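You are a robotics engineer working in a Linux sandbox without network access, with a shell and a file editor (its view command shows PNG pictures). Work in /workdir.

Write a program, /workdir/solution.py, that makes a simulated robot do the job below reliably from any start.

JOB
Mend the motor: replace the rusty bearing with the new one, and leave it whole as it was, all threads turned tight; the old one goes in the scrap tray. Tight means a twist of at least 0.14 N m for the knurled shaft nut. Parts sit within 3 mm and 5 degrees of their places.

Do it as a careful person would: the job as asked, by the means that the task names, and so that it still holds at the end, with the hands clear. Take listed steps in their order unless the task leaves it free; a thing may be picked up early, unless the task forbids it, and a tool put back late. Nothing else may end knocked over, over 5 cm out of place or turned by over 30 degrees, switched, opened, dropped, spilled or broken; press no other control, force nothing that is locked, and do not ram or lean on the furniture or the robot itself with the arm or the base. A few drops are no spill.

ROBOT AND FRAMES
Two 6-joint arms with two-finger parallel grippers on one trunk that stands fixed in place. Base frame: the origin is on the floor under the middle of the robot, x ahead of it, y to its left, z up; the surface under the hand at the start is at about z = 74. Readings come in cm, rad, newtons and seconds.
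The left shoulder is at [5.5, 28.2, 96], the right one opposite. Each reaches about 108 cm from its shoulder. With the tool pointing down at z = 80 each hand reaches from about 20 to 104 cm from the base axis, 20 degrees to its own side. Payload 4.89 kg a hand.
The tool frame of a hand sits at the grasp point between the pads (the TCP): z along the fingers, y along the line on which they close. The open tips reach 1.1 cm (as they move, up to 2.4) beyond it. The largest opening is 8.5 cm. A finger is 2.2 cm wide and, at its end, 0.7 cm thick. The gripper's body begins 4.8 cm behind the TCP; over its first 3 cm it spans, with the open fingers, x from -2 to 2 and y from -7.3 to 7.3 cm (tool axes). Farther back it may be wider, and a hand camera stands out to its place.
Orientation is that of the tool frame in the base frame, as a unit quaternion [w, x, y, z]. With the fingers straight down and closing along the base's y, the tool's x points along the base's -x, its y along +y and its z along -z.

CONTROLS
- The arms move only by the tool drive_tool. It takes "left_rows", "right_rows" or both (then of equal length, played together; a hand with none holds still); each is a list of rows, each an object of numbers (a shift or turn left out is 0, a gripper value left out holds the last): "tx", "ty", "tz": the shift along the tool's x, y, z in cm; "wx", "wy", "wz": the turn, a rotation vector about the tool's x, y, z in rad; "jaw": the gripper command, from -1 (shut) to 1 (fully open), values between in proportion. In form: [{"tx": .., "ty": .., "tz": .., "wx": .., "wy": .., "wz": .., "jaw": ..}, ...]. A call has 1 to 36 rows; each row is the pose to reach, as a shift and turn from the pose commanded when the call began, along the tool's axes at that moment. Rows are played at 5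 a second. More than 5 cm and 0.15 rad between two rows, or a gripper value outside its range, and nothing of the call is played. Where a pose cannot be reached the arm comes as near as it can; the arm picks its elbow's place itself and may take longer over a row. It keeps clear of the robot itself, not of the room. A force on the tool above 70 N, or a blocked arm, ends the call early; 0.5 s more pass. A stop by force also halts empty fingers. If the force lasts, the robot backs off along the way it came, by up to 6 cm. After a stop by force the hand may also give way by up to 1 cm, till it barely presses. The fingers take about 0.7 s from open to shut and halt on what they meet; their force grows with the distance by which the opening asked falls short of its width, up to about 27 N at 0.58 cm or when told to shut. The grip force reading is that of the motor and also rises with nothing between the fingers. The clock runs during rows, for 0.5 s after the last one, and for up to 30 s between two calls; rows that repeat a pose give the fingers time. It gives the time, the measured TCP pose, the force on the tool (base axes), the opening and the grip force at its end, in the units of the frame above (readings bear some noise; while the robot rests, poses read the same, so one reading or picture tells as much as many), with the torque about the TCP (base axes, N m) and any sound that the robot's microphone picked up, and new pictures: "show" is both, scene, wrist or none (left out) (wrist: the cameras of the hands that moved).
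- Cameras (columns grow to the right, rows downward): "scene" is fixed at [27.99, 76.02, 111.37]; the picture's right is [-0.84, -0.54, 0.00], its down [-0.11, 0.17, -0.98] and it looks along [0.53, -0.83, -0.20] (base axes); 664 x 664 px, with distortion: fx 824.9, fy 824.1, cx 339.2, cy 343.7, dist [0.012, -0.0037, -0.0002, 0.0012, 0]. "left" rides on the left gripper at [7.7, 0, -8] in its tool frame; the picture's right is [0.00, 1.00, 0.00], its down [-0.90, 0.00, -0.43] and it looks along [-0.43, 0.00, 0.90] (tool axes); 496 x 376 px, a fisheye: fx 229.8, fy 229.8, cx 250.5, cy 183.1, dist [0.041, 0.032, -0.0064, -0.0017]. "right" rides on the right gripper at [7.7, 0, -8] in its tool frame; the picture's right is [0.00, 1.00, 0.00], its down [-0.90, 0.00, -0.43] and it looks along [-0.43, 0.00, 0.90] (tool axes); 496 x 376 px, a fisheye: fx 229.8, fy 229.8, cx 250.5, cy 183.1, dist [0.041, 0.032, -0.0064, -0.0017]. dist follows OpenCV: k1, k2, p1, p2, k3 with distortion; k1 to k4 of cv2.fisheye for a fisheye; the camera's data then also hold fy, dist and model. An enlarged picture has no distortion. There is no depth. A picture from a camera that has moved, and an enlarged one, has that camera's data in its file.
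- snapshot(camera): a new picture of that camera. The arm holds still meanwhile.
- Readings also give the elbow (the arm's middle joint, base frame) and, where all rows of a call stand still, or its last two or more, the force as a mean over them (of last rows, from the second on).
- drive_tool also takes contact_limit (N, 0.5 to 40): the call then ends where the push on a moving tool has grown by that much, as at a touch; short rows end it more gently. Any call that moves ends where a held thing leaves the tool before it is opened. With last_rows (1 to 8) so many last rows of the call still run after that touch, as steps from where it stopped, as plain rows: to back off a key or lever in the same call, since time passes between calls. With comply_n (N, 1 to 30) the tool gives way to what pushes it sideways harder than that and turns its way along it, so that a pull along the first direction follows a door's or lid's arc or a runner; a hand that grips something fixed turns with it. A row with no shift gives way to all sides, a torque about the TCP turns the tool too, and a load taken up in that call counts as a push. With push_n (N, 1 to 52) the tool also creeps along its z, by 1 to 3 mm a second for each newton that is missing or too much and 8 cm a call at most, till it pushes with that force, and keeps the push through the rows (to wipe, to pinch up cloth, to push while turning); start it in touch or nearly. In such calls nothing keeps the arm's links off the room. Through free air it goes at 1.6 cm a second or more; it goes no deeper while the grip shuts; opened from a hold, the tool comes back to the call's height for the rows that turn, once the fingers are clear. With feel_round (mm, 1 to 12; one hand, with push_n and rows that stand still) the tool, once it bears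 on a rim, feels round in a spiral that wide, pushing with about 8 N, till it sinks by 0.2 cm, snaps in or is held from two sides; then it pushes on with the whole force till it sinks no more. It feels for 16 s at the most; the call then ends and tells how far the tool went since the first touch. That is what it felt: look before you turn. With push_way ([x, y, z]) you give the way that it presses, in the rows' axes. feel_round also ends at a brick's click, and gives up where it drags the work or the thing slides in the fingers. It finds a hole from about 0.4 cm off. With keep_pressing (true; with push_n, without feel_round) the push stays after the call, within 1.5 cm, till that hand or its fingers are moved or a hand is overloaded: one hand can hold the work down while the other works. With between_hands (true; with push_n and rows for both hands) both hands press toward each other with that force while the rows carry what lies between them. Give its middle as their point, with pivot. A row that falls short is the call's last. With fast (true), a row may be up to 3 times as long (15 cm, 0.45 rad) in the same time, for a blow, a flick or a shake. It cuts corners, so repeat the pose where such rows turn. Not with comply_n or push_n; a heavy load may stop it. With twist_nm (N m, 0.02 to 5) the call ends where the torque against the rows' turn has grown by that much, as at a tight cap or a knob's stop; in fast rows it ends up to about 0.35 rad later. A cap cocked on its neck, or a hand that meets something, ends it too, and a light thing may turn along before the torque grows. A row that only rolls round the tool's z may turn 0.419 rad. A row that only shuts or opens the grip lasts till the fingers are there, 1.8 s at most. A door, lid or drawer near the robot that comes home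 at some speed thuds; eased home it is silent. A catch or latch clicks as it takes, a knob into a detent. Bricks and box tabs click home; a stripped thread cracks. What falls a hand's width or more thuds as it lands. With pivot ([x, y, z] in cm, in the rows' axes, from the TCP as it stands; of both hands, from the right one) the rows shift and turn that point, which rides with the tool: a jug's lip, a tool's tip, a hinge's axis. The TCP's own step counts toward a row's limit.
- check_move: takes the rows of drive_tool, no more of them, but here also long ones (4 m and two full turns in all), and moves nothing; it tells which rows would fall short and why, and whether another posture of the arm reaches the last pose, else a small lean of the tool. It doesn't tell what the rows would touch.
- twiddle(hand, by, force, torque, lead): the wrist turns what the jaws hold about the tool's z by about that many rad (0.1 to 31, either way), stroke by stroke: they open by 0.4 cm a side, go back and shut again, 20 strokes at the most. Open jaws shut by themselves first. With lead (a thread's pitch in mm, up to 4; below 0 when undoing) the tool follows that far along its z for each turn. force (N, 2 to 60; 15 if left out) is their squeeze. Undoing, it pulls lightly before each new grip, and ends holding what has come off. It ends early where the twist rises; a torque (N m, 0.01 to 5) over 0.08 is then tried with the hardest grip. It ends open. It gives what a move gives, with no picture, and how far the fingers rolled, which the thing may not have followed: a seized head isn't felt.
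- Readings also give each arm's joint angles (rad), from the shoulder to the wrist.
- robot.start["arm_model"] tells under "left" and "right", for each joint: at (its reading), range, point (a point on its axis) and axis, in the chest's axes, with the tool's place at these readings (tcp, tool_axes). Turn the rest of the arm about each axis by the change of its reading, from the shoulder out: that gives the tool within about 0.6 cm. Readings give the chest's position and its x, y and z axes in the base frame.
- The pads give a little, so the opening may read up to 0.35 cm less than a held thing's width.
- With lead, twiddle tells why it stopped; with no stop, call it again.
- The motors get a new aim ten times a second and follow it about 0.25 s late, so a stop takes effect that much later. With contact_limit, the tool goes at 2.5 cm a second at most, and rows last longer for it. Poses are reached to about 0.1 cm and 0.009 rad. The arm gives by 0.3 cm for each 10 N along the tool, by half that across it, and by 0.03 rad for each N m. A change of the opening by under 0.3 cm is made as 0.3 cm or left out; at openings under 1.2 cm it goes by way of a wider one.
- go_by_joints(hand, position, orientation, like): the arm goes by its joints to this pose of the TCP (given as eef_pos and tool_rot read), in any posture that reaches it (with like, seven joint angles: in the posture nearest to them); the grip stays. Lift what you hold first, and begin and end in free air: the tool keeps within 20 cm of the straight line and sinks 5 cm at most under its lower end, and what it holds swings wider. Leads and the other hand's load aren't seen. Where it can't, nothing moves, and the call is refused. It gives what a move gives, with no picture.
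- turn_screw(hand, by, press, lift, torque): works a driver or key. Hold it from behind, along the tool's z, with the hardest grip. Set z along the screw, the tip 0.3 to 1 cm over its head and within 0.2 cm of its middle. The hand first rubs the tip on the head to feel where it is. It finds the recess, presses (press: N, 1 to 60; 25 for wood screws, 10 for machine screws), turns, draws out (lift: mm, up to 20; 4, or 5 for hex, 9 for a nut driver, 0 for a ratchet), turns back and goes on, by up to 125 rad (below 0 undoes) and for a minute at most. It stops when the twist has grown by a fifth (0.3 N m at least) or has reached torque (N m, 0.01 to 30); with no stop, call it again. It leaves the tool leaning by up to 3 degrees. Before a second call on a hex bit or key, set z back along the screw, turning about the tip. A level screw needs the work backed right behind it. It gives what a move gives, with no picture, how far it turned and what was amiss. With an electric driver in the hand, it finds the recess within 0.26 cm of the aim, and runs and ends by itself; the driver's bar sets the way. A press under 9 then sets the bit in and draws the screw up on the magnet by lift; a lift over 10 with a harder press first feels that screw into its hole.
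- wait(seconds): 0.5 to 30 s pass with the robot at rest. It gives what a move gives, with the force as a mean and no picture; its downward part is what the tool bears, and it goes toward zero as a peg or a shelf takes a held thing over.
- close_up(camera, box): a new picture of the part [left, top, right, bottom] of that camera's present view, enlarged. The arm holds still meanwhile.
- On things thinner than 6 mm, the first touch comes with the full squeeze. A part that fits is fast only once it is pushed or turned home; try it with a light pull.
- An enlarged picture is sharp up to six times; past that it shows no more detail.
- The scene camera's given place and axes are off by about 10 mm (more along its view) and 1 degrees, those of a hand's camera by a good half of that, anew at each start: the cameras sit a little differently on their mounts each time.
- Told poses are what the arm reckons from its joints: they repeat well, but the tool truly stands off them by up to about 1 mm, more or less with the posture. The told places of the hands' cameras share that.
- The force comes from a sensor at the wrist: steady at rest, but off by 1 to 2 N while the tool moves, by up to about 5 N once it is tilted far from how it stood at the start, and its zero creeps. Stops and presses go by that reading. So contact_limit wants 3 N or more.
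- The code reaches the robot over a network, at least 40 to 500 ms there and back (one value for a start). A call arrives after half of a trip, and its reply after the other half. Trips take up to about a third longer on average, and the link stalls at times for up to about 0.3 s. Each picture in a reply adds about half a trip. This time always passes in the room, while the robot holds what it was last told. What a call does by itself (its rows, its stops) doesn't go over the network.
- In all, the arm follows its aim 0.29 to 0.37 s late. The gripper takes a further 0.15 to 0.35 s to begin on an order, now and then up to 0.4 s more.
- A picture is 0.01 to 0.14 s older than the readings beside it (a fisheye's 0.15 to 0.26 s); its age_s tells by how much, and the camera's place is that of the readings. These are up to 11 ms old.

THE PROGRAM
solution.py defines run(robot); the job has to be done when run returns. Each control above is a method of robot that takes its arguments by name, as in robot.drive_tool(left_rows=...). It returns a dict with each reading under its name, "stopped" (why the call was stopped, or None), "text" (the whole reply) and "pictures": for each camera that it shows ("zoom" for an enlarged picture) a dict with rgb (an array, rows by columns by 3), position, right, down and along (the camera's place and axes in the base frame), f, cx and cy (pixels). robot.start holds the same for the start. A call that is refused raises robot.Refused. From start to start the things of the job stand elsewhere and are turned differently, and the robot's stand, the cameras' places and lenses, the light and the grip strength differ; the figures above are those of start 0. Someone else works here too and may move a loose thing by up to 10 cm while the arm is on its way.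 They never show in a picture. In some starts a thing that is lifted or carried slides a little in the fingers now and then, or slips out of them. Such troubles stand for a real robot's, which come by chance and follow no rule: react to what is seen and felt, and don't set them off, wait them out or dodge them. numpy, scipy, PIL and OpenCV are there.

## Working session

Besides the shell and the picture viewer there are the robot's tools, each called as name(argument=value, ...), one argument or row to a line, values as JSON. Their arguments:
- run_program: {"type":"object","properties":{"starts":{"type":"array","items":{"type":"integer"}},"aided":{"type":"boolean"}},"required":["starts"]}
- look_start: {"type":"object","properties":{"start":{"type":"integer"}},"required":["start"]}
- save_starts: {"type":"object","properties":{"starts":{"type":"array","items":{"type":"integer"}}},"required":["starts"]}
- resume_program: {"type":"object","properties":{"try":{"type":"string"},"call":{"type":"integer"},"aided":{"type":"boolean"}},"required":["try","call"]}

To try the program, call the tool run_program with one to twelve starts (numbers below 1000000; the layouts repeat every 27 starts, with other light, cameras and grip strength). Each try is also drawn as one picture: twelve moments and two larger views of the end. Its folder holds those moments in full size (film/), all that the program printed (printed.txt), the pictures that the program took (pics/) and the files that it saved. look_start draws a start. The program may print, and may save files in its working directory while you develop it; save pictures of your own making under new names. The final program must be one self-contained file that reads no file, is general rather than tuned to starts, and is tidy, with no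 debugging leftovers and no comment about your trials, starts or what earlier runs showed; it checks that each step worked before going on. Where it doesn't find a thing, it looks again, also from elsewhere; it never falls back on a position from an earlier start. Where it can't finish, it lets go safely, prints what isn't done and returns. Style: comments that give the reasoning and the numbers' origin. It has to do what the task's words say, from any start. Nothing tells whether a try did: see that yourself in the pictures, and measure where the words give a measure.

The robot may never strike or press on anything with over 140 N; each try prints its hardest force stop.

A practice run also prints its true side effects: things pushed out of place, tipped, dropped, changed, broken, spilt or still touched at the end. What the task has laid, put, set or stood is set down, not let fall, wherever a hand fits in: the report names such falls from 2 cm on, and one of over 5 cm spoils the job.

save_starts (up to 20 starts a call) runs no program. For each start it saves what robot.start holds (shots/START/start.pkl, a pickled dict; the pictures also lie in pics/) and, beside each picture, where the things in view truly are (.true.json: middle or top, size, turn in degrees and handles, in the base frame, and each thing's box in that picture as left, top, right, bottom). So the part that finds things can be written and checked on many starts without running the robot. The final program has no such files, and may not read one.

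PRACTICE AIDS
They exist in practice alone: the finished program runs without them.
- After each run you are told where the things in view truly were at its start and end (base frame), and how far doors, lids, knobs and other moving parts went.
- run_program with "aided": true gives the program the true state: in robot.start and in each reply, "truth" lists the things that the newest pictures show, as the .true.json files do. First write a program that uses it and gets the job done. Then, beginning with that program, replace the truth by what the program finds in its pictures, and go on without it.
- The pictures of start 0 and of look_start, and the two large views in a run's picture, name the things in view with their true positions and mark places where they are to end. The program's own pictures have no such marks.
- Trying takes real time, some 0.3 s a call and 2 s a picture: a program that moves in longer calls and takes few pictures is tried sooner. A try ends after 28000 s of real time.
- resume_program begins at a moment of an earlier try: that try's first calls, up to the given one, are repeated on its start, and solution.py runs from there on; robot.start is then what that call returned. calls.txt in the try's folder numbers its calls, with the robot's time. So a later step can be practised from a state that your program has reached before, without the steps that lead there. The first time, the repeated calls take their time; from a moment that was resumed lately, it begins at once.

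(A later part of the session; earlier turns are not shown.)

View /workdir/dev/a.png

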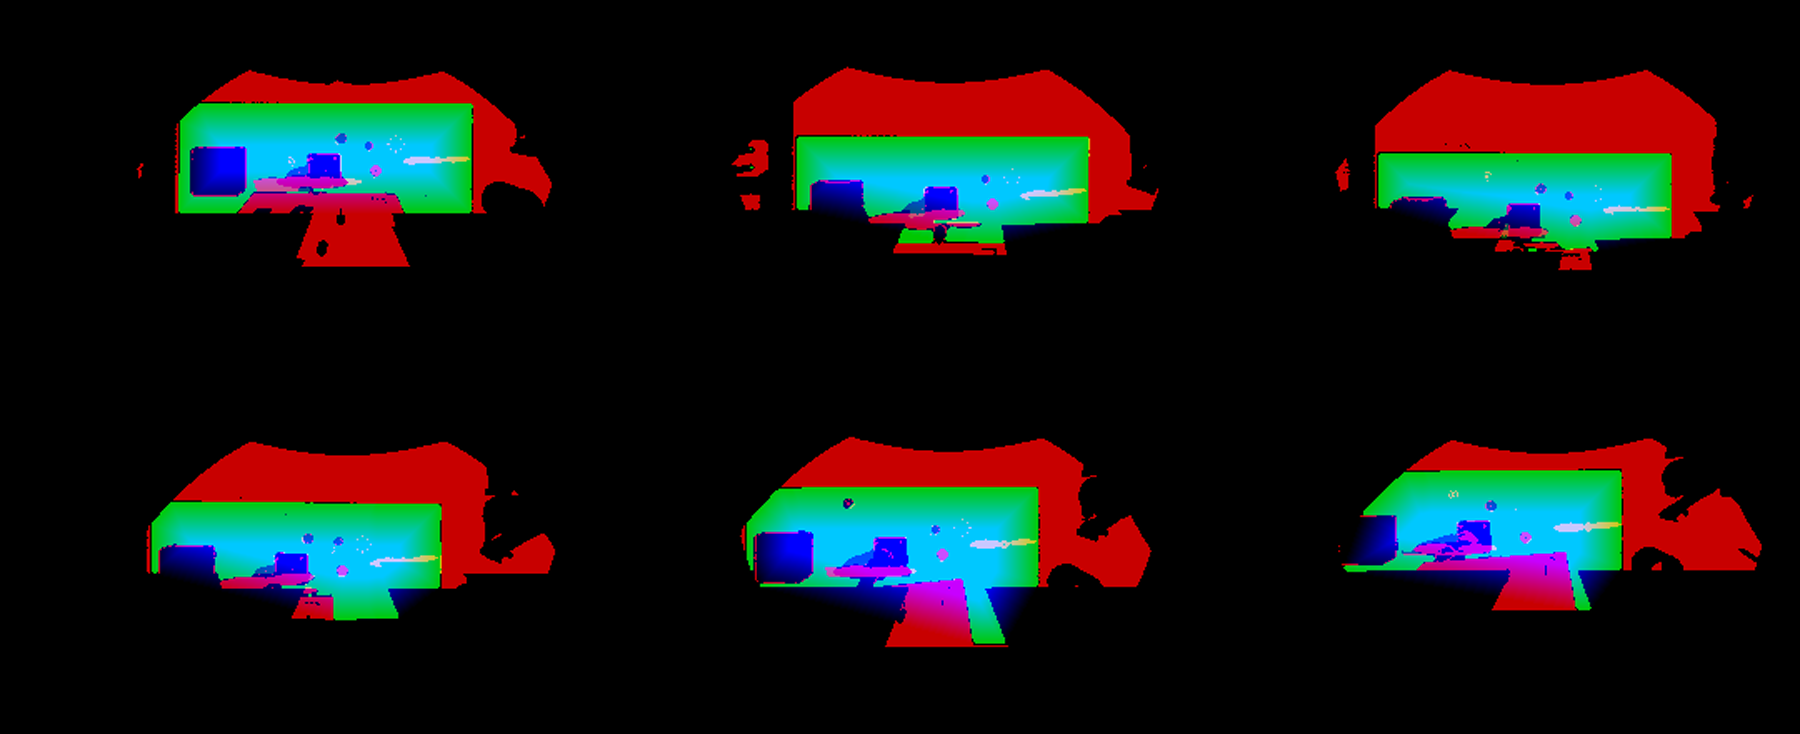

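```bash
cd /workdir; ls . src dev runs; wc -l src/*; cat src/10_geometry.py src/20_parts.py
```

```text
.:
dev
pics
runs
shots
solution.py
src
start0

dev:
a.png
b.png
common.py
fix.pkl
lib0.py
lib1.py
m1.png
m2.png
mont.py
survey.py
survey.txt
survey2.py
t_cal.py
t_col.py
t_fit.py
t_geom.py
t_lay.py
t_q.py
t_scene.py
t_shape.py
views.py

runs:
002_start1
004_start21
005_start21
006_start21
007_start21
008_start21
009_start21
010_start21
011_start21
012_start0
012_start12
012_start17
012_start26
012_start5
012_start9

src:
10_geometry.py
20_parts.py
30_vision.py
40_arm.py
50_scene.py
60_handling.py
70_job.py
  126 src/10_geometry.py
  153 src/20_parts.py
  240 src/30_vision.py
  185 src/40_arm.py
  152 src/50_scene.py
  446 src/60_handling.py
  360 src/70_job.py
 1662 total
import cv2
import numpy as np
from scipy.optimize import least_squares
from scipy.spatial.transform import Rotation

# --------------------------------------------------------------------------------------
# Geometry (cm and rad throughout)
# --------------------------------------------------------------------------------------

X, Y, Z = np.eye(3)
DOWN = np.diag([-1.0, 1.0, -1.0])  # fingers straight down, closing along the base's y


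def turn(vector):
    """Rotation matrix of a rotation vector."""
    return Rotation.from_rotvec(vector).as_matrix()


def unit(vectors):
    return vectors / np.maximum(np.linalg.norm(vectors, axis=-1, keepdims=True), 1e-9)


def wrap(angle, period=2 * np.pi):
    """The equivalent angle nearest to zero."""
    return (angle + period / 2) % period - period / 2


def heading(vector):
    return float(np.arctan2(vector[1], vector[0]))


def level(angle):
    """Horizontal unit vector of a heading."""
    return np.array([np.cos(angle), np.sin(angle), 0.0])


def at_height(point, z):
    return np.array([point[0], point[1], z])


def apart(a, b):
    """Horizontal distance."""
    return float(np.hypot(a[0] - b[0], a[1] - b[1]))


def disc(radius, step):
    """Horizontal offsets on a grid that cover a disc."""
    ticks = np.arange(-(radius // step), radius // step + 1) * step
    points = np.stack(np.meshgrid(ticks, ticks, [0.0]), -1).reshape(-1, 3)
    return points[np.linalg.norm(points, axis=1) <= radius + 1e-6]


def attitude(yaw, tilt=0.0, roll=0.0):
    """A tool orientation.  At yaw 0 the camera is on the robot's side; a tilt above 0 raises it."""
    return turn(Z * yaw) @ DOWN @ turn(Y * tilt) @ turn(X * roll)


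def angles_of(R):
    """The yaw, tilt and roll that give this tool orientation."""
    return Rotation.from_matrix(DOWN @ R).as_euler('ZYX') * [-1, 1, 1]


def finger_reach(opening):
    """How far the tips stand past the TCP.  They swing on links 5.75 long: 1.1 open, 2.4 shut."""
    return np.sqrt(5.75 ** 2 - (opening / 2 - 0.55) ** 2) - 3.3


class Pose:
    """A frame: origin p, and the axes as the columns of R."""

    def __init__(self, p, R=np.eye(3)):
        self.p, self.R = np.array(p, float), np.array(R, float)

    def __call__(self, local):
        return local @ self.R.T + self.p

    def __mul__(self, other):
        return Pose(self(other.p), self.R @ other.R)

    def local(self, points):
        return (points - self.p) @ self.R

    def inverse(self):
        return Pose(self.local(np.zeros(3)), self.R.T)

    def shifted(self, by):
        return Pose(self.p + by, self.R)

    @property
    def axis(self):
        return self.R[:, 2]

    @property
    def lean(self):
        """Angle between the frame's z and straight up."""
        return float(np.arccos(np.clip(self.R[2, 2], -1, 1)))


class Solid:
    """A box (three half sizes) or a cylinder along its z (radius and half height)."""

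    def __init__(self, pose, *half):
        self.pose, self.half = pose, np.array(half, float)

    def distance(self, points):
        """Signed distance, below zero inside."""
        q = np.abs(self.pose.local(points))
        if len(self.half) == 2:
            q = np.stack([np.hypot(q[..., 0], q[..., 1]), q[..., 2]], -1)
        q = q - self.half
        return np.linalg.norm(np.maximum(q, 0), axis=-1) + np.minimum(q.max(-1), 0)


def gap(points, solids):
    """Distance of each point from the nearest solid."""
    nearest = np.full(points.shape[:-1], np.inf)
    for solid in solids:
        nearest = np.minimum(nearest, solid.distance(points))
    return nearest


def hidden(points, eye, solids):
    """Which points the solids hide from the eye (only the nearest 14 cm are tested)."""
    steps = np.r_[0.15:4:0.3, 4:14:0.5]
    along = points[:, None] + unit(eye - points)[:, None] * steps[:, None]
    return gap(along, solids).min(1) < 0.03


# --------------------------------------------------------------------------------------
# The parts.  Their shapes were measured in calibrated close-ups.
# --------------------------------------------------------------------------------------

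TEAL, BLUE, RED, ORANGE, BROWN, GREY = range(6)


class Part:
    """A turned part.  Its frame lies in the middle of its underside, z along the bore.

    profile: (radius, height) corners of its convex outline, from the bottom to the top.
    rings:   (radius, height, side) circles on the top (side 1) or on the bottom (-1).
    tints:   (radius, height, side, colour) circles of plain colour; side 0 is the rim.
             The first one's colour is the one to look out for.
    seat:    height of its underside over the bench when it is on the motor.
    hold:    height of the TCP over its underside when it is gripped from above.
    period:  turn about the bore after which it looks the same (0 if it looks round).
    strokes: straight edges (from, to, side) that show this turn; side 0 always shows.
    """

    def __init__(self, name, profile, rings, tints, seat, hold, period=0.0, strokes=(), reversible=False):
        self.name, self.rings, self.tints, self.colour = name, rings, tints, tints[0][3]
        self.seat, self.hold, self.period, self.strokes = seat, hold, period, strokes
        self.reversible = reversible  # the same upside down
        self.profile = np.array(profile, float)
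        self.radius, self.height = self.profile.max(0)
        self.span = max([self.radius] + [np.hypot(*end[:2]) for _, end, _ in strokes])
        along = unit(np.diff(self.profile, axis=0))
        self.normals = np.c_[along[:, 1], -along[:, 0]]

    def middle(self, pose):
        return pose(Z * self.height / 2)

    def placed(self, middle, R):
        return Pose(middle - R[:, 2] * self.height / 2, R)

    def sag(self, R):
        """How far the lowest point lies under the middle in this attitude."""
        r, z = np.vstack([self.profile, (0, 0)]).T
        body = np.max(r * np.hypot(R[2, 0], R[2, 1]) - (z - self.height / 2) * R[2, 2])
        return float(max(body, self.span * abs(R[2, 0])))

    def righted(self, pose):
        """Of two poses that look alike, the one that is nearer to upright."""
        if self.reversible and pose.axis[2] < 0:
            return self.placed(self.middle(pose), pose.R * [1, -1, -1])
        return pose

    def solids(self, pose):
        middle = Pose(self.middle(pose), pose.R)
        blades = [Solid(middle, self.span, 1.2, 0.45)] if self.span > self.radius else []
        return [Solid(middle, self.radius, self.height / 2)] + blades

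    def hull(self):
        """Points all round the part, in its own frame, for tests of room."""
        rims = [level(a) * r + Z * z for r, z in self.profile for a in np.arange(8) * np.pi / 4]
        return np.unique(rims + [end for _, end, side in self.strokes if side == 0], axis=0)

    def outline(self, pose, eye, count):
        """Points and directions of the edges that face the eye, 'count' to the full round."""
        seen = pose.local(eye)
        out, height, bearing = np.hypot(seen[0], seen[1]), seen[2], heading(seen)
        # A cone of the profile faces the eye where reach * cos(angle - bearing) > limit.
        reach = self.normals[:, 0] * out
        limit = (self.normals * self.profile[:-1]).sum(1) - self.normals[:, 1] * height
        spacing = 2 * np.pi * self.radius / count
        points, directions = [], []

        def circle(radius, z, visible):
            n = int(count * np.sqrt(radius / self.radius))
            angles = (np.arange(n) + 0.5) * 2 * np.pi / n
            angles = angles[visible(np.cos(angles))] + bearing
            c, s = np.cos(angles), np.sin(angles)
            points.append(np.c_[radius * c, radius * s, np.full(len(c), z)])
            directions.append(np.c_[-s, c, 0 * c])

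        def line(a, b, step):
            n = max(1, int(round(np.linalg.norm(b - a) / step)))
            points.append(a + (b - a) * (np.arange(n)[:, None] + 0.5) / n)
            directions.append(np.tile(unit(b - a), (n, 1)))

        for i in range(1, len(self.profile) - 1):
            # A sharp corner shows wherever one of its faces does, a blunt one only as a rim.
            join = np.logical_or if self.normals[i - 1] @ self.normals[i] < 0.5 else np.logical_xor
            circle(*self.profile[i], lambda c: join(reach[i - 1] * c > limit[i - 1], reach[i] * c > limit[i]))
        for i in np.flatnonzero(np.abs(reach) > np.abs(limit)):
            for side in (-1, 1):
                way = level(bearing + side * np.arccos(limit[i] / reach[i]))
                line(*[way * r + Z * z for r, z in self.profile[i:i + 2]], spacing)
        for radius, z, side in self.rings:
            if (height - z) * side > 0.25 * out:
                circle(radius, z, np.isfinite)
        for a, b, side in self.strokes:
            if side == 0 or (height - a[2]) * side > 0.25 * out:
                line(a, b, 3 * spacing)
        return pose(np.concatenate(points)), np.concatenate(directions) @ pose.R.T

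    def patches(self, pose, eye):
        """Points of plain colour that face the eye, and their colours."""
        radius, z, side, colour = np.repeat(np.array(self.tints, float), 12, axis=0).T
        angles = np.arange(len(z)) * np.pi / 6
        outward = np.c_[np.cos(angles), np.sin(angles), 0 * z]
        points = outward * radius[:, None] + Z * z[:, None]
        normals = np.where(side[:, None] == 0, outward, Z * side[:, None])
        facing = (normals * unit(pose.local(eye) - points)).sum(1) > 0.25
        blades = [(x * way, 0, self.height / 2) for x in np.arange(3, self.span - 0.5, 0.5) for way in (-1, 1)]
        points = np.vstack([points[facing]] + blades)
        return pose(points), np.r_[colour[facing], [self.colour] * len(blades)].astype(int)


def tube(radius, height):
    return [(0, 0), (radius, 0), (radius, height), (0, height)]


def both_faces(height, *circles):
    """The same rings or tints on the top and on the bottom."""
    return [(r, z, side, *rest) for r, *rest in circles for z, side in ((0, -1), (height, 1))]


def window_edges():
    """The eight dark windows in the bell's top."""
    corners = np.array([[1.5, -0.3, 3.6], [2.4, -0.3, 3.6], [2.4, 0.3, 3.6], [1.5, 0.3, 3.6]])
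    windows = [corners @ turn(Z * k * np.pi / 4).T for k in range(8)]
    return [(window[i - 1], window[i], 1) for window in windows for i in range(4)]


def blade_edges():
    """The two twisted blades, from stations of radius, half width and half rise."""
    stations = [(1.4, 0.73, 0.37), (3, 1.13, 0.46), (5, 1.3, 0.4), (8, 1.02, 0.2), (9.5, 0.58, 0.08), (10, 0.2, 0.03)]
    rims = [[np.array([blade * r, blade * side * w, 0.6 + side * h]) for r, w, h in stations]
            for blade in (-1, 1) for side in (-1, 1)]
    return [(a, b, 0) for rim in rims for a, b in zip(rim, rim[1:])]


# On a small part the fingertips reach 2.41 past the TCP, so a hold of 2.55 keeps them just
# clear of the bench.  The nut's hold keeps them over the blades, the bell's keeps the palm
# over the shaft.  The rims of the bright parts mirror the bench and have no colour to go by.
CAP = Part('spinner cap', [(0, 0), (1.1, 0), (1.1, 0.9), (0.95, 1.6), (0.3, 2.3), (0, 2.3)], [],
           [(1.1, 0.5, 0, RED), (0.7, 1.87, 1, RED), (0.4, 2.2, 1, RED), (0.8, 0, -1, RED)], seat=10.5, hold=2.75)
NUT = Part('shaft nut', [(0, 0.4), (1.5, 0.4), (1.5, 1.4), (0, 1.4)], [(0.44, 1.4, 1), (0.44, 0, -1), (0.7, 0, -1)],
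           [(0.8, 1.4, 1, GREY), (1.05, 1.4, 1, GREY), (1.2, 0.4, -1, GREY)], seat=9.0, hold=2.8)
PROPELLER = Part('propeller', tube(1.3, 1.2), both_faces(1.2, (0.44,)), both_faces(1.2, (0.9, GREY)),
                 seat=7.8, hold=2.6, period=np.pi, strokes=blade_edges(), reversible=True)
BELL = Part('motor bell', tube(2.75, 3.6), [(0.44, 3.6, 1), (2.45, 0, -1)],
            [(1.0, 3.6, 1, BLUE), (2.57, 3.6, 1, BLUE), (2.75, 1.8, 0, BLUE), (2.6, 0, -1, BLUE)],
            seat=4.2, hold=3.2, period=np.pi / 4, strokes=window_edges())
RACES = both_faces(1.0, (0.44,), (0.66,), (1.15,))
OLD = Part('rusty bearing', tube(1.4, 1.0), RACES,
           both_faces(1.0, (0.55, BROWN), (1.27, BROWN)) + [(1.4, 0.5, 0, BROWN)], seat=6.2, hold=2.55, reversible=True)
NEW = Part('new bearing', tube(1.4, 1.0), RACES,
           both_faces(1.0, (0.8, BLUE), (1.0, BLUE), (1.27, GREY)), seat=6.2, hold=2.55, reversible=True)
```

```bash
cd /workdir; cat src/30_vision.py src/40_arm.py
```

```text
# --------------------------------------------------------------------------------------
# Seeing: pictures, colours, and fitting a part's edges to them
# --------------------------------------------------------------------------------------

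FAINT = 0.03  # slope of log brightness per pixel that counts as half an edge; grain gives 0.006
GOOD_FIT = 0.52  # a true pose scores 0.6 to 0.9, a wrong part or attitude mostly under 0.45


def sample(image, uv, border=cv2.BORDER_CONSTANT):
    """Bilinear look-up at an (n x m x 2) array of pixel positions."""
    uv = np.asarray(uv, np.float32)
    return cv2.remap(image, uv[..., 0], uv[..., 1], cv2.INTER_LINEAR, borderMode=border)


def bench_tone(rgb):
    """Log colour of the teal bench: the white balance and exposure of this camera."""
    tone = np.log(rgb.reshape(-1, 3) + 4.0)
    red, green, blue = tone.T
    teal = (red - green < -0.25) & (np.abs(blue - green) < 0.25) & (green > np.log(60))
    return np.median(tone[teal], axis=0) if teal.mean() > 0.03 else None


def colour_masks(rgb, bench):
    """One mask for each colour.  Measured against the bench, as (log R/G, log B/G): grey is
    (0.43, -0.03), the blues (-0.1, 0.5), the reds (1.3, -0.1), the motor's plate (1.06, -0.37)
    and rust (0.85, -0.33) but darker.  These ratios hardly change in shadow."""
    tone = np.log(rgb + np.float32(4)) - bench.astype(np.float32)
    a, b, light = tone[..., 0] - tone[..., 1], tone[..., 2] - tone[..., 1], tone.mean(-1)
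    return np.stack([
        np.hypot(a, b) < 0.16,
        (b > 0.22) & (a < 0.38),
        (a > 0.8) & (b > -0.23),
        (a > 0.93) & (b <= -0.23),
        (a > 0.58) & (a < 0.98) & (b < -0.14) & (b > -0.5) & (light < -0.3),
        (np.abs(a - 0.43) < 0.13) & (np.abs(b + 0.03) < 0.14)])


class View:
    """A picture with its camera, a pinhole unless fisheye coefficients are given."""

    def __init__(self, rgb, pose, f, centre, fisheye, bench, tool, opening):
        self.rgb, self.pose, self.fisheye = rgb, pose, fisheye
        self.f, self.centre = np.array(f, float), np.array(centre, float)
        self.bench, self.tool, self.opening = bench, tool, opening  # the bench's tone; the hand
        self.source, self._tensor = None, None

    def project(self, points):
        c = self.pose.local(points)
        if self.fisheye is None:
            return c[..., :2] / np.maximum(c[..., 2:], 0.1) * self.f + self.centre
        r = np.maximum(np.hypot(c[..., 0], c[..., 1]), 1e-9)
        angle = np.minimum(np.arctan2(r, c[..., 2]), 1.3)
        bent = angle * np.polyval(np.r_[self.fisheye[::-1], 1], angle ** 2)
        return c[..., :2] * (bent / r)[..., None] * self.f + self.centre

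    def shows(self, points):
        """Which points fall inside the picture; a fisheye's corners are dark beyond 58 degrees."""
        if self.source is not None:
            return self.source.shows(points)
        uv = self.project(points)
        inside = np.all((uv > 3) & (uv < np.array(self.rgb.shape[1::-1]) - 4), -1)
        return inside & (unit(points - self.pose.p) @ self.pose.axis > np.cos(np.radians(58)))

    def scale(self, point):
        """Pixels per cm at a point."""
        return self.f[0] / np.linalg.norm(point - self.pose.p)

    def aimed(self, target, half, scale):
        """A pinhole cut-out that looks straight at the target and spans +-half cm there."""
        scale = min(scale, 1.3 * self.scale(target))
        along = unit(target - self.pose.p)
        right = unit(np.cross(self.pose.R[:, 1], along))
        pose = Pose(self.pose.p, np.c_[right, np.cross(along, right), along])
        f, n = scale * np.linalg.norm(target - self.pose.p), int(half * scale) + 4
        u, v = np.meshgrid(*[np.arange(-n, n + 1) / f] * 2)
        shrink = self.scale(target) / scale
        rgb = cv2.GaussianBlur(self.rgb, (0, 0), 0.4 * shrink) if shrink > 1.3 else self.rgb
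        rgb = sample(rgb, self.project(pose(np.dstack([u, v, np.ones_like(u)]))), cv2.BORDER_REPLICATE)
        cut = View(rgb, pose, (f, f), (n, n), None, self.bench, self.tool, self.opening)
        cut.source = self
        return cut

    def edginess(self, uv, across):
        """0 to 1: how clearly an edge runs through each row of pixels, square to its 'across'."""
        if self._tensor is None:
            # Log brightness makes edges in the hand's shadow count like those in the light.
            tone = cv2.GaussianBlur(np.log(self.rgb.astype(np.float32) + 15), (0, 0), 0.9)
            gu, gv = cv2.Sobel(tone, -1, 1, 0, scale=1 / 8), cv2.Sobel(tone, -1, 0, 1, scale=1 / 8)
            self._tensor = np.dstack([(gu * gu).sum(2), (gu * gv).sum(2), (gv * gv).sum(2)])
        uu, mixed, vv = np.moveaxis(sample(self._tensor, uv), -1, 0)
        a, b = across[:, :1].astype(np.float32), across[:, 1:].astype(np.float32)
        square = np.maximum(a * a * uu + 2 * a * b * mixed + b * b * vv, 0)
        slope = np.maximum(np.sqrt(square) - 1.5 * np.sqrt(np.maximum(uu + vv - square, 0)), 0)
        return slope / (slope + FAINT)

    def past_hand(self, points):
        """Which distant points show beyond the fingertips or between the fingers."""
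        eye = self.tool.local(self.pose.p)
        rays = self.tool.local(points) - eye
        near, far = (eye + rays * ((x - eye[0]) / np.minimum(rays[..., :1], -1e-3)) for x in (1.4, -1.4))
        between = (np.abs(far[..., 1]) < self.opening / 2 - 0.5) & (near[..., 2] > -1.5)
        return between | (near[..., 2] > finger_reach(self.opening) + 0.7)

    def visible(self, points, blockers):
        y, z = self.opening / 2 + 0.7, finger_reach(self.opening) - 3
        fingers = [Solid(self.tool * Pose([0, side * y, z]), 1.15, 0.8, 3.05) for side in (-1, 1)]
        return self.shows(points) & ~hidden(points, self.pose.p, fingers + blockers)

    def edges_of(self, part, pose, blockers, count=48):
        """The part's edge points that show here, their pixels and normals, and their share."""
        points, directions = part.outline(pose, self.pose.p, count)
        keep = self.visible(points, blockers)
        points, uv = points[keep], self.project(points[keep])
        along = unit(self.project(points + 0.01 * directions[keep]) - uv)
        return points, uv, along[:, ::-1] * [1, -1], keep.mean()


def nearest_edges(view, uv, across, reach):
    """Distance in pixels to the best edge within reach along each normal, and its clearness."""
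    n = int(np.ceil(reach)) + 1
    steps = np.arange(-n, n + 1.0)
    clear = view.edginess(uv[:, None] + across[:, None] * steps[:, None], across)
    before, here, after = clear[:, :-2], clear[:, 1:-1], clear[:, 2:]
    peak = (here >= before) & (here > after)
    best = np.argmax(peak * here * np.exp(-0.5 * (steps[1:-1] / reach) ** 2), axis=1)
    before, here, after, peak = (a[np.arange(len(uv)), best] for a in (before, here, after, peak))
    fraction = 0.5 * (after - before) / np.maximum(2 * here - before - after, 1e-6)
    return steps[1:-1][best] + np.clip(fraction, -0.5, 0.5), here * peak


def leeway(shift, lean, spin, R=np.eye(3)):
    """Expected deviations of a pose along and about the axes R, as the columns of a matrix."""
    sizes = np.r_[np.broadcast_to(shift, 3), np.broadcast_to(lean, 2), spin]
    return np.kron(np.eye(2), R) * sizes


def refine(part, pose, views, blockers, play):
    """Slide a pose, within its leeway, till the part's edges lie on those in the views."""
    total = np.zeros(6)
    for reach in (0.25, 0.18, 0.12, 0.08, 0.06, 0.06):
        middle, rows, misses, weights = part.middle(pose), [], [], []
        for view in views:
            points, uv, across, _ = view.edges_of(part, pose, blockers)
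            if len(points) < 8:
                continue
            pixels = reach * view.scale(middle)
            miss, clear = nearest_edges(view, uv, across, max(pixels, 1.5))
            pull = np.stack([((view.project(points + 0.01 * e) - uv) * across).sum(1) for e in (X, Y, Z)], 1) / 0.01
            noise = np.hypot(0.5, 0.25 * pixels)
            rows.append(np.c_[pull, np.cross(points - middle, pull)] @ play / noise)
            misses.append(miss / noise)
            weights.append(clear ** 2)
        if not rows:
            break
        rows, misses, weights = map(np.concatenate, (rows, misses, weights))
        step = np.zeros(6)
        for softness in (9, 3, 1.5):  # reweighted, so that stray edges count less and less
            w = weights / (1 + (misses - rows @ step) ** 2 / softness)
            step = np.linalg.solve(rows.T * w @ rows + np.eye(6), rows.T * w @ misses - total)
        total += step
        move = play @ step
        pose = part.placed(middle + move[:3], turn(move[3:]) @ pose.R)
    return pose


def quality(part, pose, view, blockers):
    """0 to 1: how well edges and colours in the view bear out this pose."""
    points, uv, across, share = view.edges_of(part, pose, blockers, 64)
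    if share < 0.3:
        return 0.0
    slack = 0.5 + 0.025 * view.scale(pose.p)
    miss, clear = nearest_edges(view, uv, across, 2 * slack)
    score = np.mean(np.minimum(1.1 * clear, 0.9) * np.exp(-0.5 * (miss / slack) ** 4))
    points, colours = part.patches(pose, view.pose.p)
    keep = view.visible(points, blockers) if len(points) else []
    if np.sum(keep) < 4:
        return 0.85 * score
    masks = colour_masks(sample(view.rgb, view.project(points[keep])[None])[0], view.bench)
    return score * min(1.0, 0.25 + masks[colours[keep], np.arange(keep.sum())].mean())


def best_shifts(part, view, guesses, shifts, blockers):
    """Try each guess at each shift on a coarse cut-out; the guesses at their best, best first."""
    middle = part.middle(guesses[0]) + shifts.mean(0)
    half = part.span + part.height / 2 + np.linalg.norm(shifts - shifts.mean(0), axis=1).max()
    cut = view.aimed(middle, 1.15 * half, 14 / np.sqrt(part.radius))
    size = len(cut.rgb)
    pixels = np.dstack(np.meshgrid(np.arange(size), np.arange(size)))
    ways = [np.tile(level(k * np.pi / 8)[:2], (size, 1)) for k in range(8)]
    edges = np.stack([cv2.dilate(cut.edginess(pixels, way), np.ones((2, 2))) for way in ways]) ** 2
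    colours = colour_masks(cut.rgb, cut.bench)
    moves = (shifts @ cut.pose.R).astype(np.float32)

    def mean_at(maps, layers, points):
        c = cut.pose.local(points).astype(np.float32)
        zoom = np.float32(cut.f[0]) / (c[:, 2:] + moves[:, 2])
        u, v = (np.clip((c[:, i:i + 1] + moves[:, i]) * zoom + size / 2, 0, size - 1).astype(np.int32) for i in (0, 1))
        return maps[layers[:, None], v, u].mean(0)

    found = []
    for guess in guesses:
        points, _, across, share = cut.edges_of(part, guess, blockers, 24)
        if share < 0.25:
            continue
        score = mean_at(edges, np.round(np.arctan2(across[:, 1], across[:, 0]) * 8 / np.pi).astype(int) % 8, points)
        points, wanted = part.patches(guess, cut.pose.p)
        score *= 0.5 + mean_at(colours, wanted, points) if len(points) > 3 else 1.1
        found.append((score.max(), guess.shifted(shifts[score.argmax()])))
    return [pose for _, pose in sorted(found, key=lambda entry: -entry[0])]


def fit(part, view, guesses, shifts, blockers, play, tries=5):
    """The pose near one of the guesses that fits the view best, and its quality."""
    best = (None, 0.0)
    for pose in best_shifts(part, view, guesses, shifts, blockers)[:tries]:
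        cut = view.aimed(part.middle(pose), part.span + part.height / 2 + 0.8, 40 / np.sqrt(part.span))
        pose = refine(part, pose, [cut], blockers, play)
        best = max(best, (pose, quality(part, pose, cut, blockers)), key=lambda entry: entry[1])
    return best


def spins(part):
    """Turns about the bore, close enough together that one of them nearly fits."""
    count = int(np.ceil(part.period * part.span / 0.6)) or 1
    return [turn(Z * wrap(k * part.period / count, part.period or 1)) for k in range(count)]


def attitudes(part):
    """The ways in which a fallen part may lie."""
    if part is PROPELLER:
        leans = [turn(Y * a) for a in (0, 0.2, -0.2, 0.45, -0.45, 0.75, -0.75)] + [turn(X * np.pi / 2)]
        return [spin @ lean for lean in leans for spin in spins(part)]
    ways = spins(part) + ([] if part.reversible else [turn(X * np.pi)])
    for lean in (0.45, 0.9, 1.25, np.pi / 2) + (() if part.reversible else (1.85, 2.25, 2.7)):
        count = int(10 + 14 * np.sin(lean) ** 4)
        ways += [turn(Z * 2 * np.pi * k / count) @ turn(Y * lean) @ spin
                 for k in range(count) for spin in spins(part)[::2]]
    return ways


# --------------------------------------------------------------------------------------
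# An arm with its hand and camera
# --------------------------------------------------------------------------------------

OPEN = 8.5


class Mishap(Exception):
    """A step went wrong; look again and have another go."""


class Stuck(Exception):
    """The job cannot go on."""


def hand_balls(opening):
    """Centres and radii of balls, in the tool frame, that stand for the hand."""
    y, tip = opening / 2, finger_reach(opening)
    finger = [(x, y + out, tip - back, 0) for x in (-1.1, 0, 1.1) for out in (0, 0.75) for back in (0, 0.9, 1.8, 2.7)]
    finger += [(0, y + 1.2, tip - 2.9, 1.2), (0, y + 1.7, tip - 4.7, 1.5), (0, 4 + 0.16 * opening, -5.5, 2), (0, 2, -6.8, 2.1)]
    body = [(0, 0, -11, 4.2), (0, 0, -15.5, 4.5), (0, 0, -20, 4.8), (8.5, 0, -9.8, 3.1), (5, 0, -12, 2.2), (-4.2, 0, -12, 2.4)]
    balls = np.vstack([finger, np.multiply(finger, [1, -1, 1, 1]), body])
    return balls[:, :3], balls[:, 3]


def camera_pose(picture):
    return Pose(picture['position'], np.c_[picture['right'], picture['down'], picture['along']])


class Arm:
    def __init__(self, robot, side):
        self.robot, self.side = robot, side
        self.read(robot.start)
        self.lens = robot.start['pictures'][side]
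        self.mount = self.pose.inverse() * camera_pose(self.lens)  # as told
        self.fix = Pose(np.zeros(3))  # from the told camera to the true one
        self.calibrated, self.bench_tone = False, None
        self.asked = OPEN
        self.load, self.held = None, None  # the part in the fingers and its pose in the tool frame

        # The lengths of the arm, from the model.  The wrist's middle lies 'stem' behind the
        # TCP and 'aside' off the plane in which the arm folds; 'link' joins it to the forearm.
        model = robot.start['arm_model'][side]
        joints = np.array(model['point']) + robot.start['chest position']
        across, fold = np.array(model['axis'][1]), np.diff(joints[[1, 3, 4]], axis=0)
        self.base = joints[0]
        self.stem = (self.pose.p - joints[5]) @ self.pose.axis
        wrist = self.pose(-Z * self.stem)
        self.aside, self.link = (wrist - self.base) @ across, np.linalg.norm(wrist - joints[5])
        self.length = np.linalg.norm(np.cross(fold, across), axis=1).sum()

    def read(self, reply):
        w, x, y, z = reply[self.side + '_tool_rot']
        self.pose = Pose(reply[self.side + '_eef_pos'], Rotation.from_quat([x, y, z, w]).as_matrix())
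        self.opening = reply[self.side + '_gripper_width']
        self.twist = reply[self.side + '_torque'][2]
        self.text = reply['text']

    @property
    def yaw(self):
        return angles_of(self.pose.R)[0]

    # What the arm can do, and the room it takes

    def wrist(self, pose):
        """The wrist's middle, the two ends of its cross piece, and the last joint's angle."""
        middle = pose(-Z * self.stem)
        out = max(apart(middle, self.base), 2 * abs(self.aside))
        across = level(heading(middle - self.base) - np.arcsin(self.aside / out) + np.pi / 2)
        link = unit(np.cross(pose.axis, across))
        inner = middle - self.link * link
        return middle, inner, inner - self.aside * across, np.arctan2(link @ pose.R[:, 1], -link @ pose.R[:, 0])

    def reaches(self, pose):
        *_, forearm, roll = self.wrist(pose)
        return np.linalg.norm(forearm - self.base) < self.length - 0.5 and abs(roll) < 2.85

    def clearance(self, pose, opening, solids, shifts=np.zeros((1, 3)), extra=()):
        """For each shift of the pose, the least gap from the solids to hand, wrist and extra points."""
        centres, radii = hand_balls(opening)
        *wrist, _ = self.wrist(pose)
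        wrist += [wrist[2] + unit(self.base - wrist[2]) * along for along in (10, 20)]
        centres = np.vstack([pose(np.vstack([centres, *extra])), wrist])
        radii = np.r_[radii, np.zeros(len(extra)), [6.0] * len(wrist)]
        return (gap(centres + np.asarray(shifts)[:, None], solids) - radii).min(1)

    def load_hull(self):
        """The load's points in the tool frame: as it is, and slid out to the very fingertips."""
        if self.load is None:
            return ()
        points = self.held(self.load.hull())
        slide = finger_reach(self.opening) - self.load.middle(self.held)[2] + self.load.sag(self.held.R)
        return np.vstack([points, points + Z * max(slide, 0)])

    # Moving

    def drive(self, rows, **options):
        """One call; true if it ran to its end."""
        reply = self.robot.drive_tool(**{self.side + '_rows': rows}, **options)
        self.read(reply)
        if self.load is not None and ('left the tool' in str(reply['stopped']) or self.empty):
            raise Mishap(f'the {self.load.name} slipped out of the fingers')
        return not reply['stopped']

    @property
    def empty(self):
        """Nothing keeps the fingers from the opening that was asked."""
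        return self.opening < self.asked + 0.15

    def follow(self, goals, step=2.5, **options):
        """Go through the poses on straight lines; true if nothing stopped the hand."""
        path = [self.pose]
        for goal in goals:
            last = path[-1]
            shift, swing = goal.p - last.p, Rotation.from_matrix(goal.R @ last.R.T).as_rotvec()
            n = int(np.ceil(max(np.linalg.norm(shift) / step, np.linalg.norm(swing) / 0.13) - 0.01))
            path += [Pose(last.p + shift * k / n, turn(swing * k / n) @ last.R) for k in range(1, n + 1)]
        for first in range(1, len(path), 23):  # 23 rows turn less than half a turn
            steps = [self.pose.inverse() * pose for pose in path[first:first + 23]]
            rows = [dict(zip(('tx', 'ty', 'tz', 'wx', 'wy', 'wz'),
                             np.r_[s.p, Rotation.from_matrix(s.R).as_rotvec()].tolist())) for s in steps]
            if not self.drive(rows + rows[-1:], **options):  # the repeat lets the arm settle
                return False
        return True

    def shift(self, by, **options):
        return self.follow([self.pose.shifted(by)], **options)

    def lower(self, drop):
        """Go down till the hand bears on something about 'drop' below; true if it does.

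        A stop takes effect 0.3 s late, so the last 0.5 cm are taken at 0.5 cm a second.
        """
        bottom = self.pose.shifted(-Z * drop)
        if drop > 0.5 and not self.follow([bottom.shifted(Z * 0.5)], contact_limit=5):
            return True
        return not self.follow([bottom.shifted(-Z * 0.8)], step=0.1, contact_limit=3)

    def roll(self, angle, step=0.41, sink=0.0, **options):
        """Sink along the tool's z, then roll about it; above 0 is clockwise, seen from above."""
        n = int(np.ceil(abs(angle) / step))
        rows = [{'tz': float(sink), 'wz': float(angle * k / n)} for k in range(0 if sink else 1, n + 1)]
        return self.drive(rows, **options)

    def grip(self, opening):
        opening = float(np.clip(opening, 0, OPEN))
        if abs(opening - self.asked) > 0.05:
            self.asked = opening
            self.drive([{'jaw': 2 * opening / OPEN - 1}])

    def release(self, spare=1.2):
        self.load = None
        self.grip(self.opening + spare)

    # Looking

    def camera(self, tool):
        return tool * self.mount * self.fix

    def view_of(self, picture, pose):
        f = picture['f'], picture.get('fy', picture['f'])
        fisheye = picture['dist'] if picture.get('model') == 'fisheye' else None
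        return View(picture['rgb'], pose, f, (picture['cx'], picture['cy']), fisheye,
                    self.bench_tone, self.pose, self.opening)

    def snapshot(self):
        reply = self.robot.snapshot(camera=self.side)
        self.read(reply)
        picture = reply['pictures'][self.side]
        if self.bench_tone is None:
            self.bench_tone = bench_tone(picture['rgb'])
        return self.view_of(picture, camera_pose(picture) * self.fix)

    def close_up(self, point, half):
        """An enlarged picture of +-half cm round a point; 42 pixels is the most that sharpens."""
        whole = self.view_of(self.lens, self.camera(self.pose))
        size = np.array(whole.rgb.shape[1::-1])
        pixels = int(np.clip(whole.f[0] * np.arctan(half * whole.scale(point) / whole.f[0]), 42, size.min() / 2 - 1))
        u, v = np.clip(whole.project(point), pixels, size - pixels).astype(int).tolist()
        reply = self.robot.close_up(camera=self.side, box=[u - pixels, v - pixels, u + pixels, v + pixels])
        self.read(reply)
        picture = reply['pictures']['zoom']
        return self.view_of(picture, camera_pose(picture) * self.fix)
```

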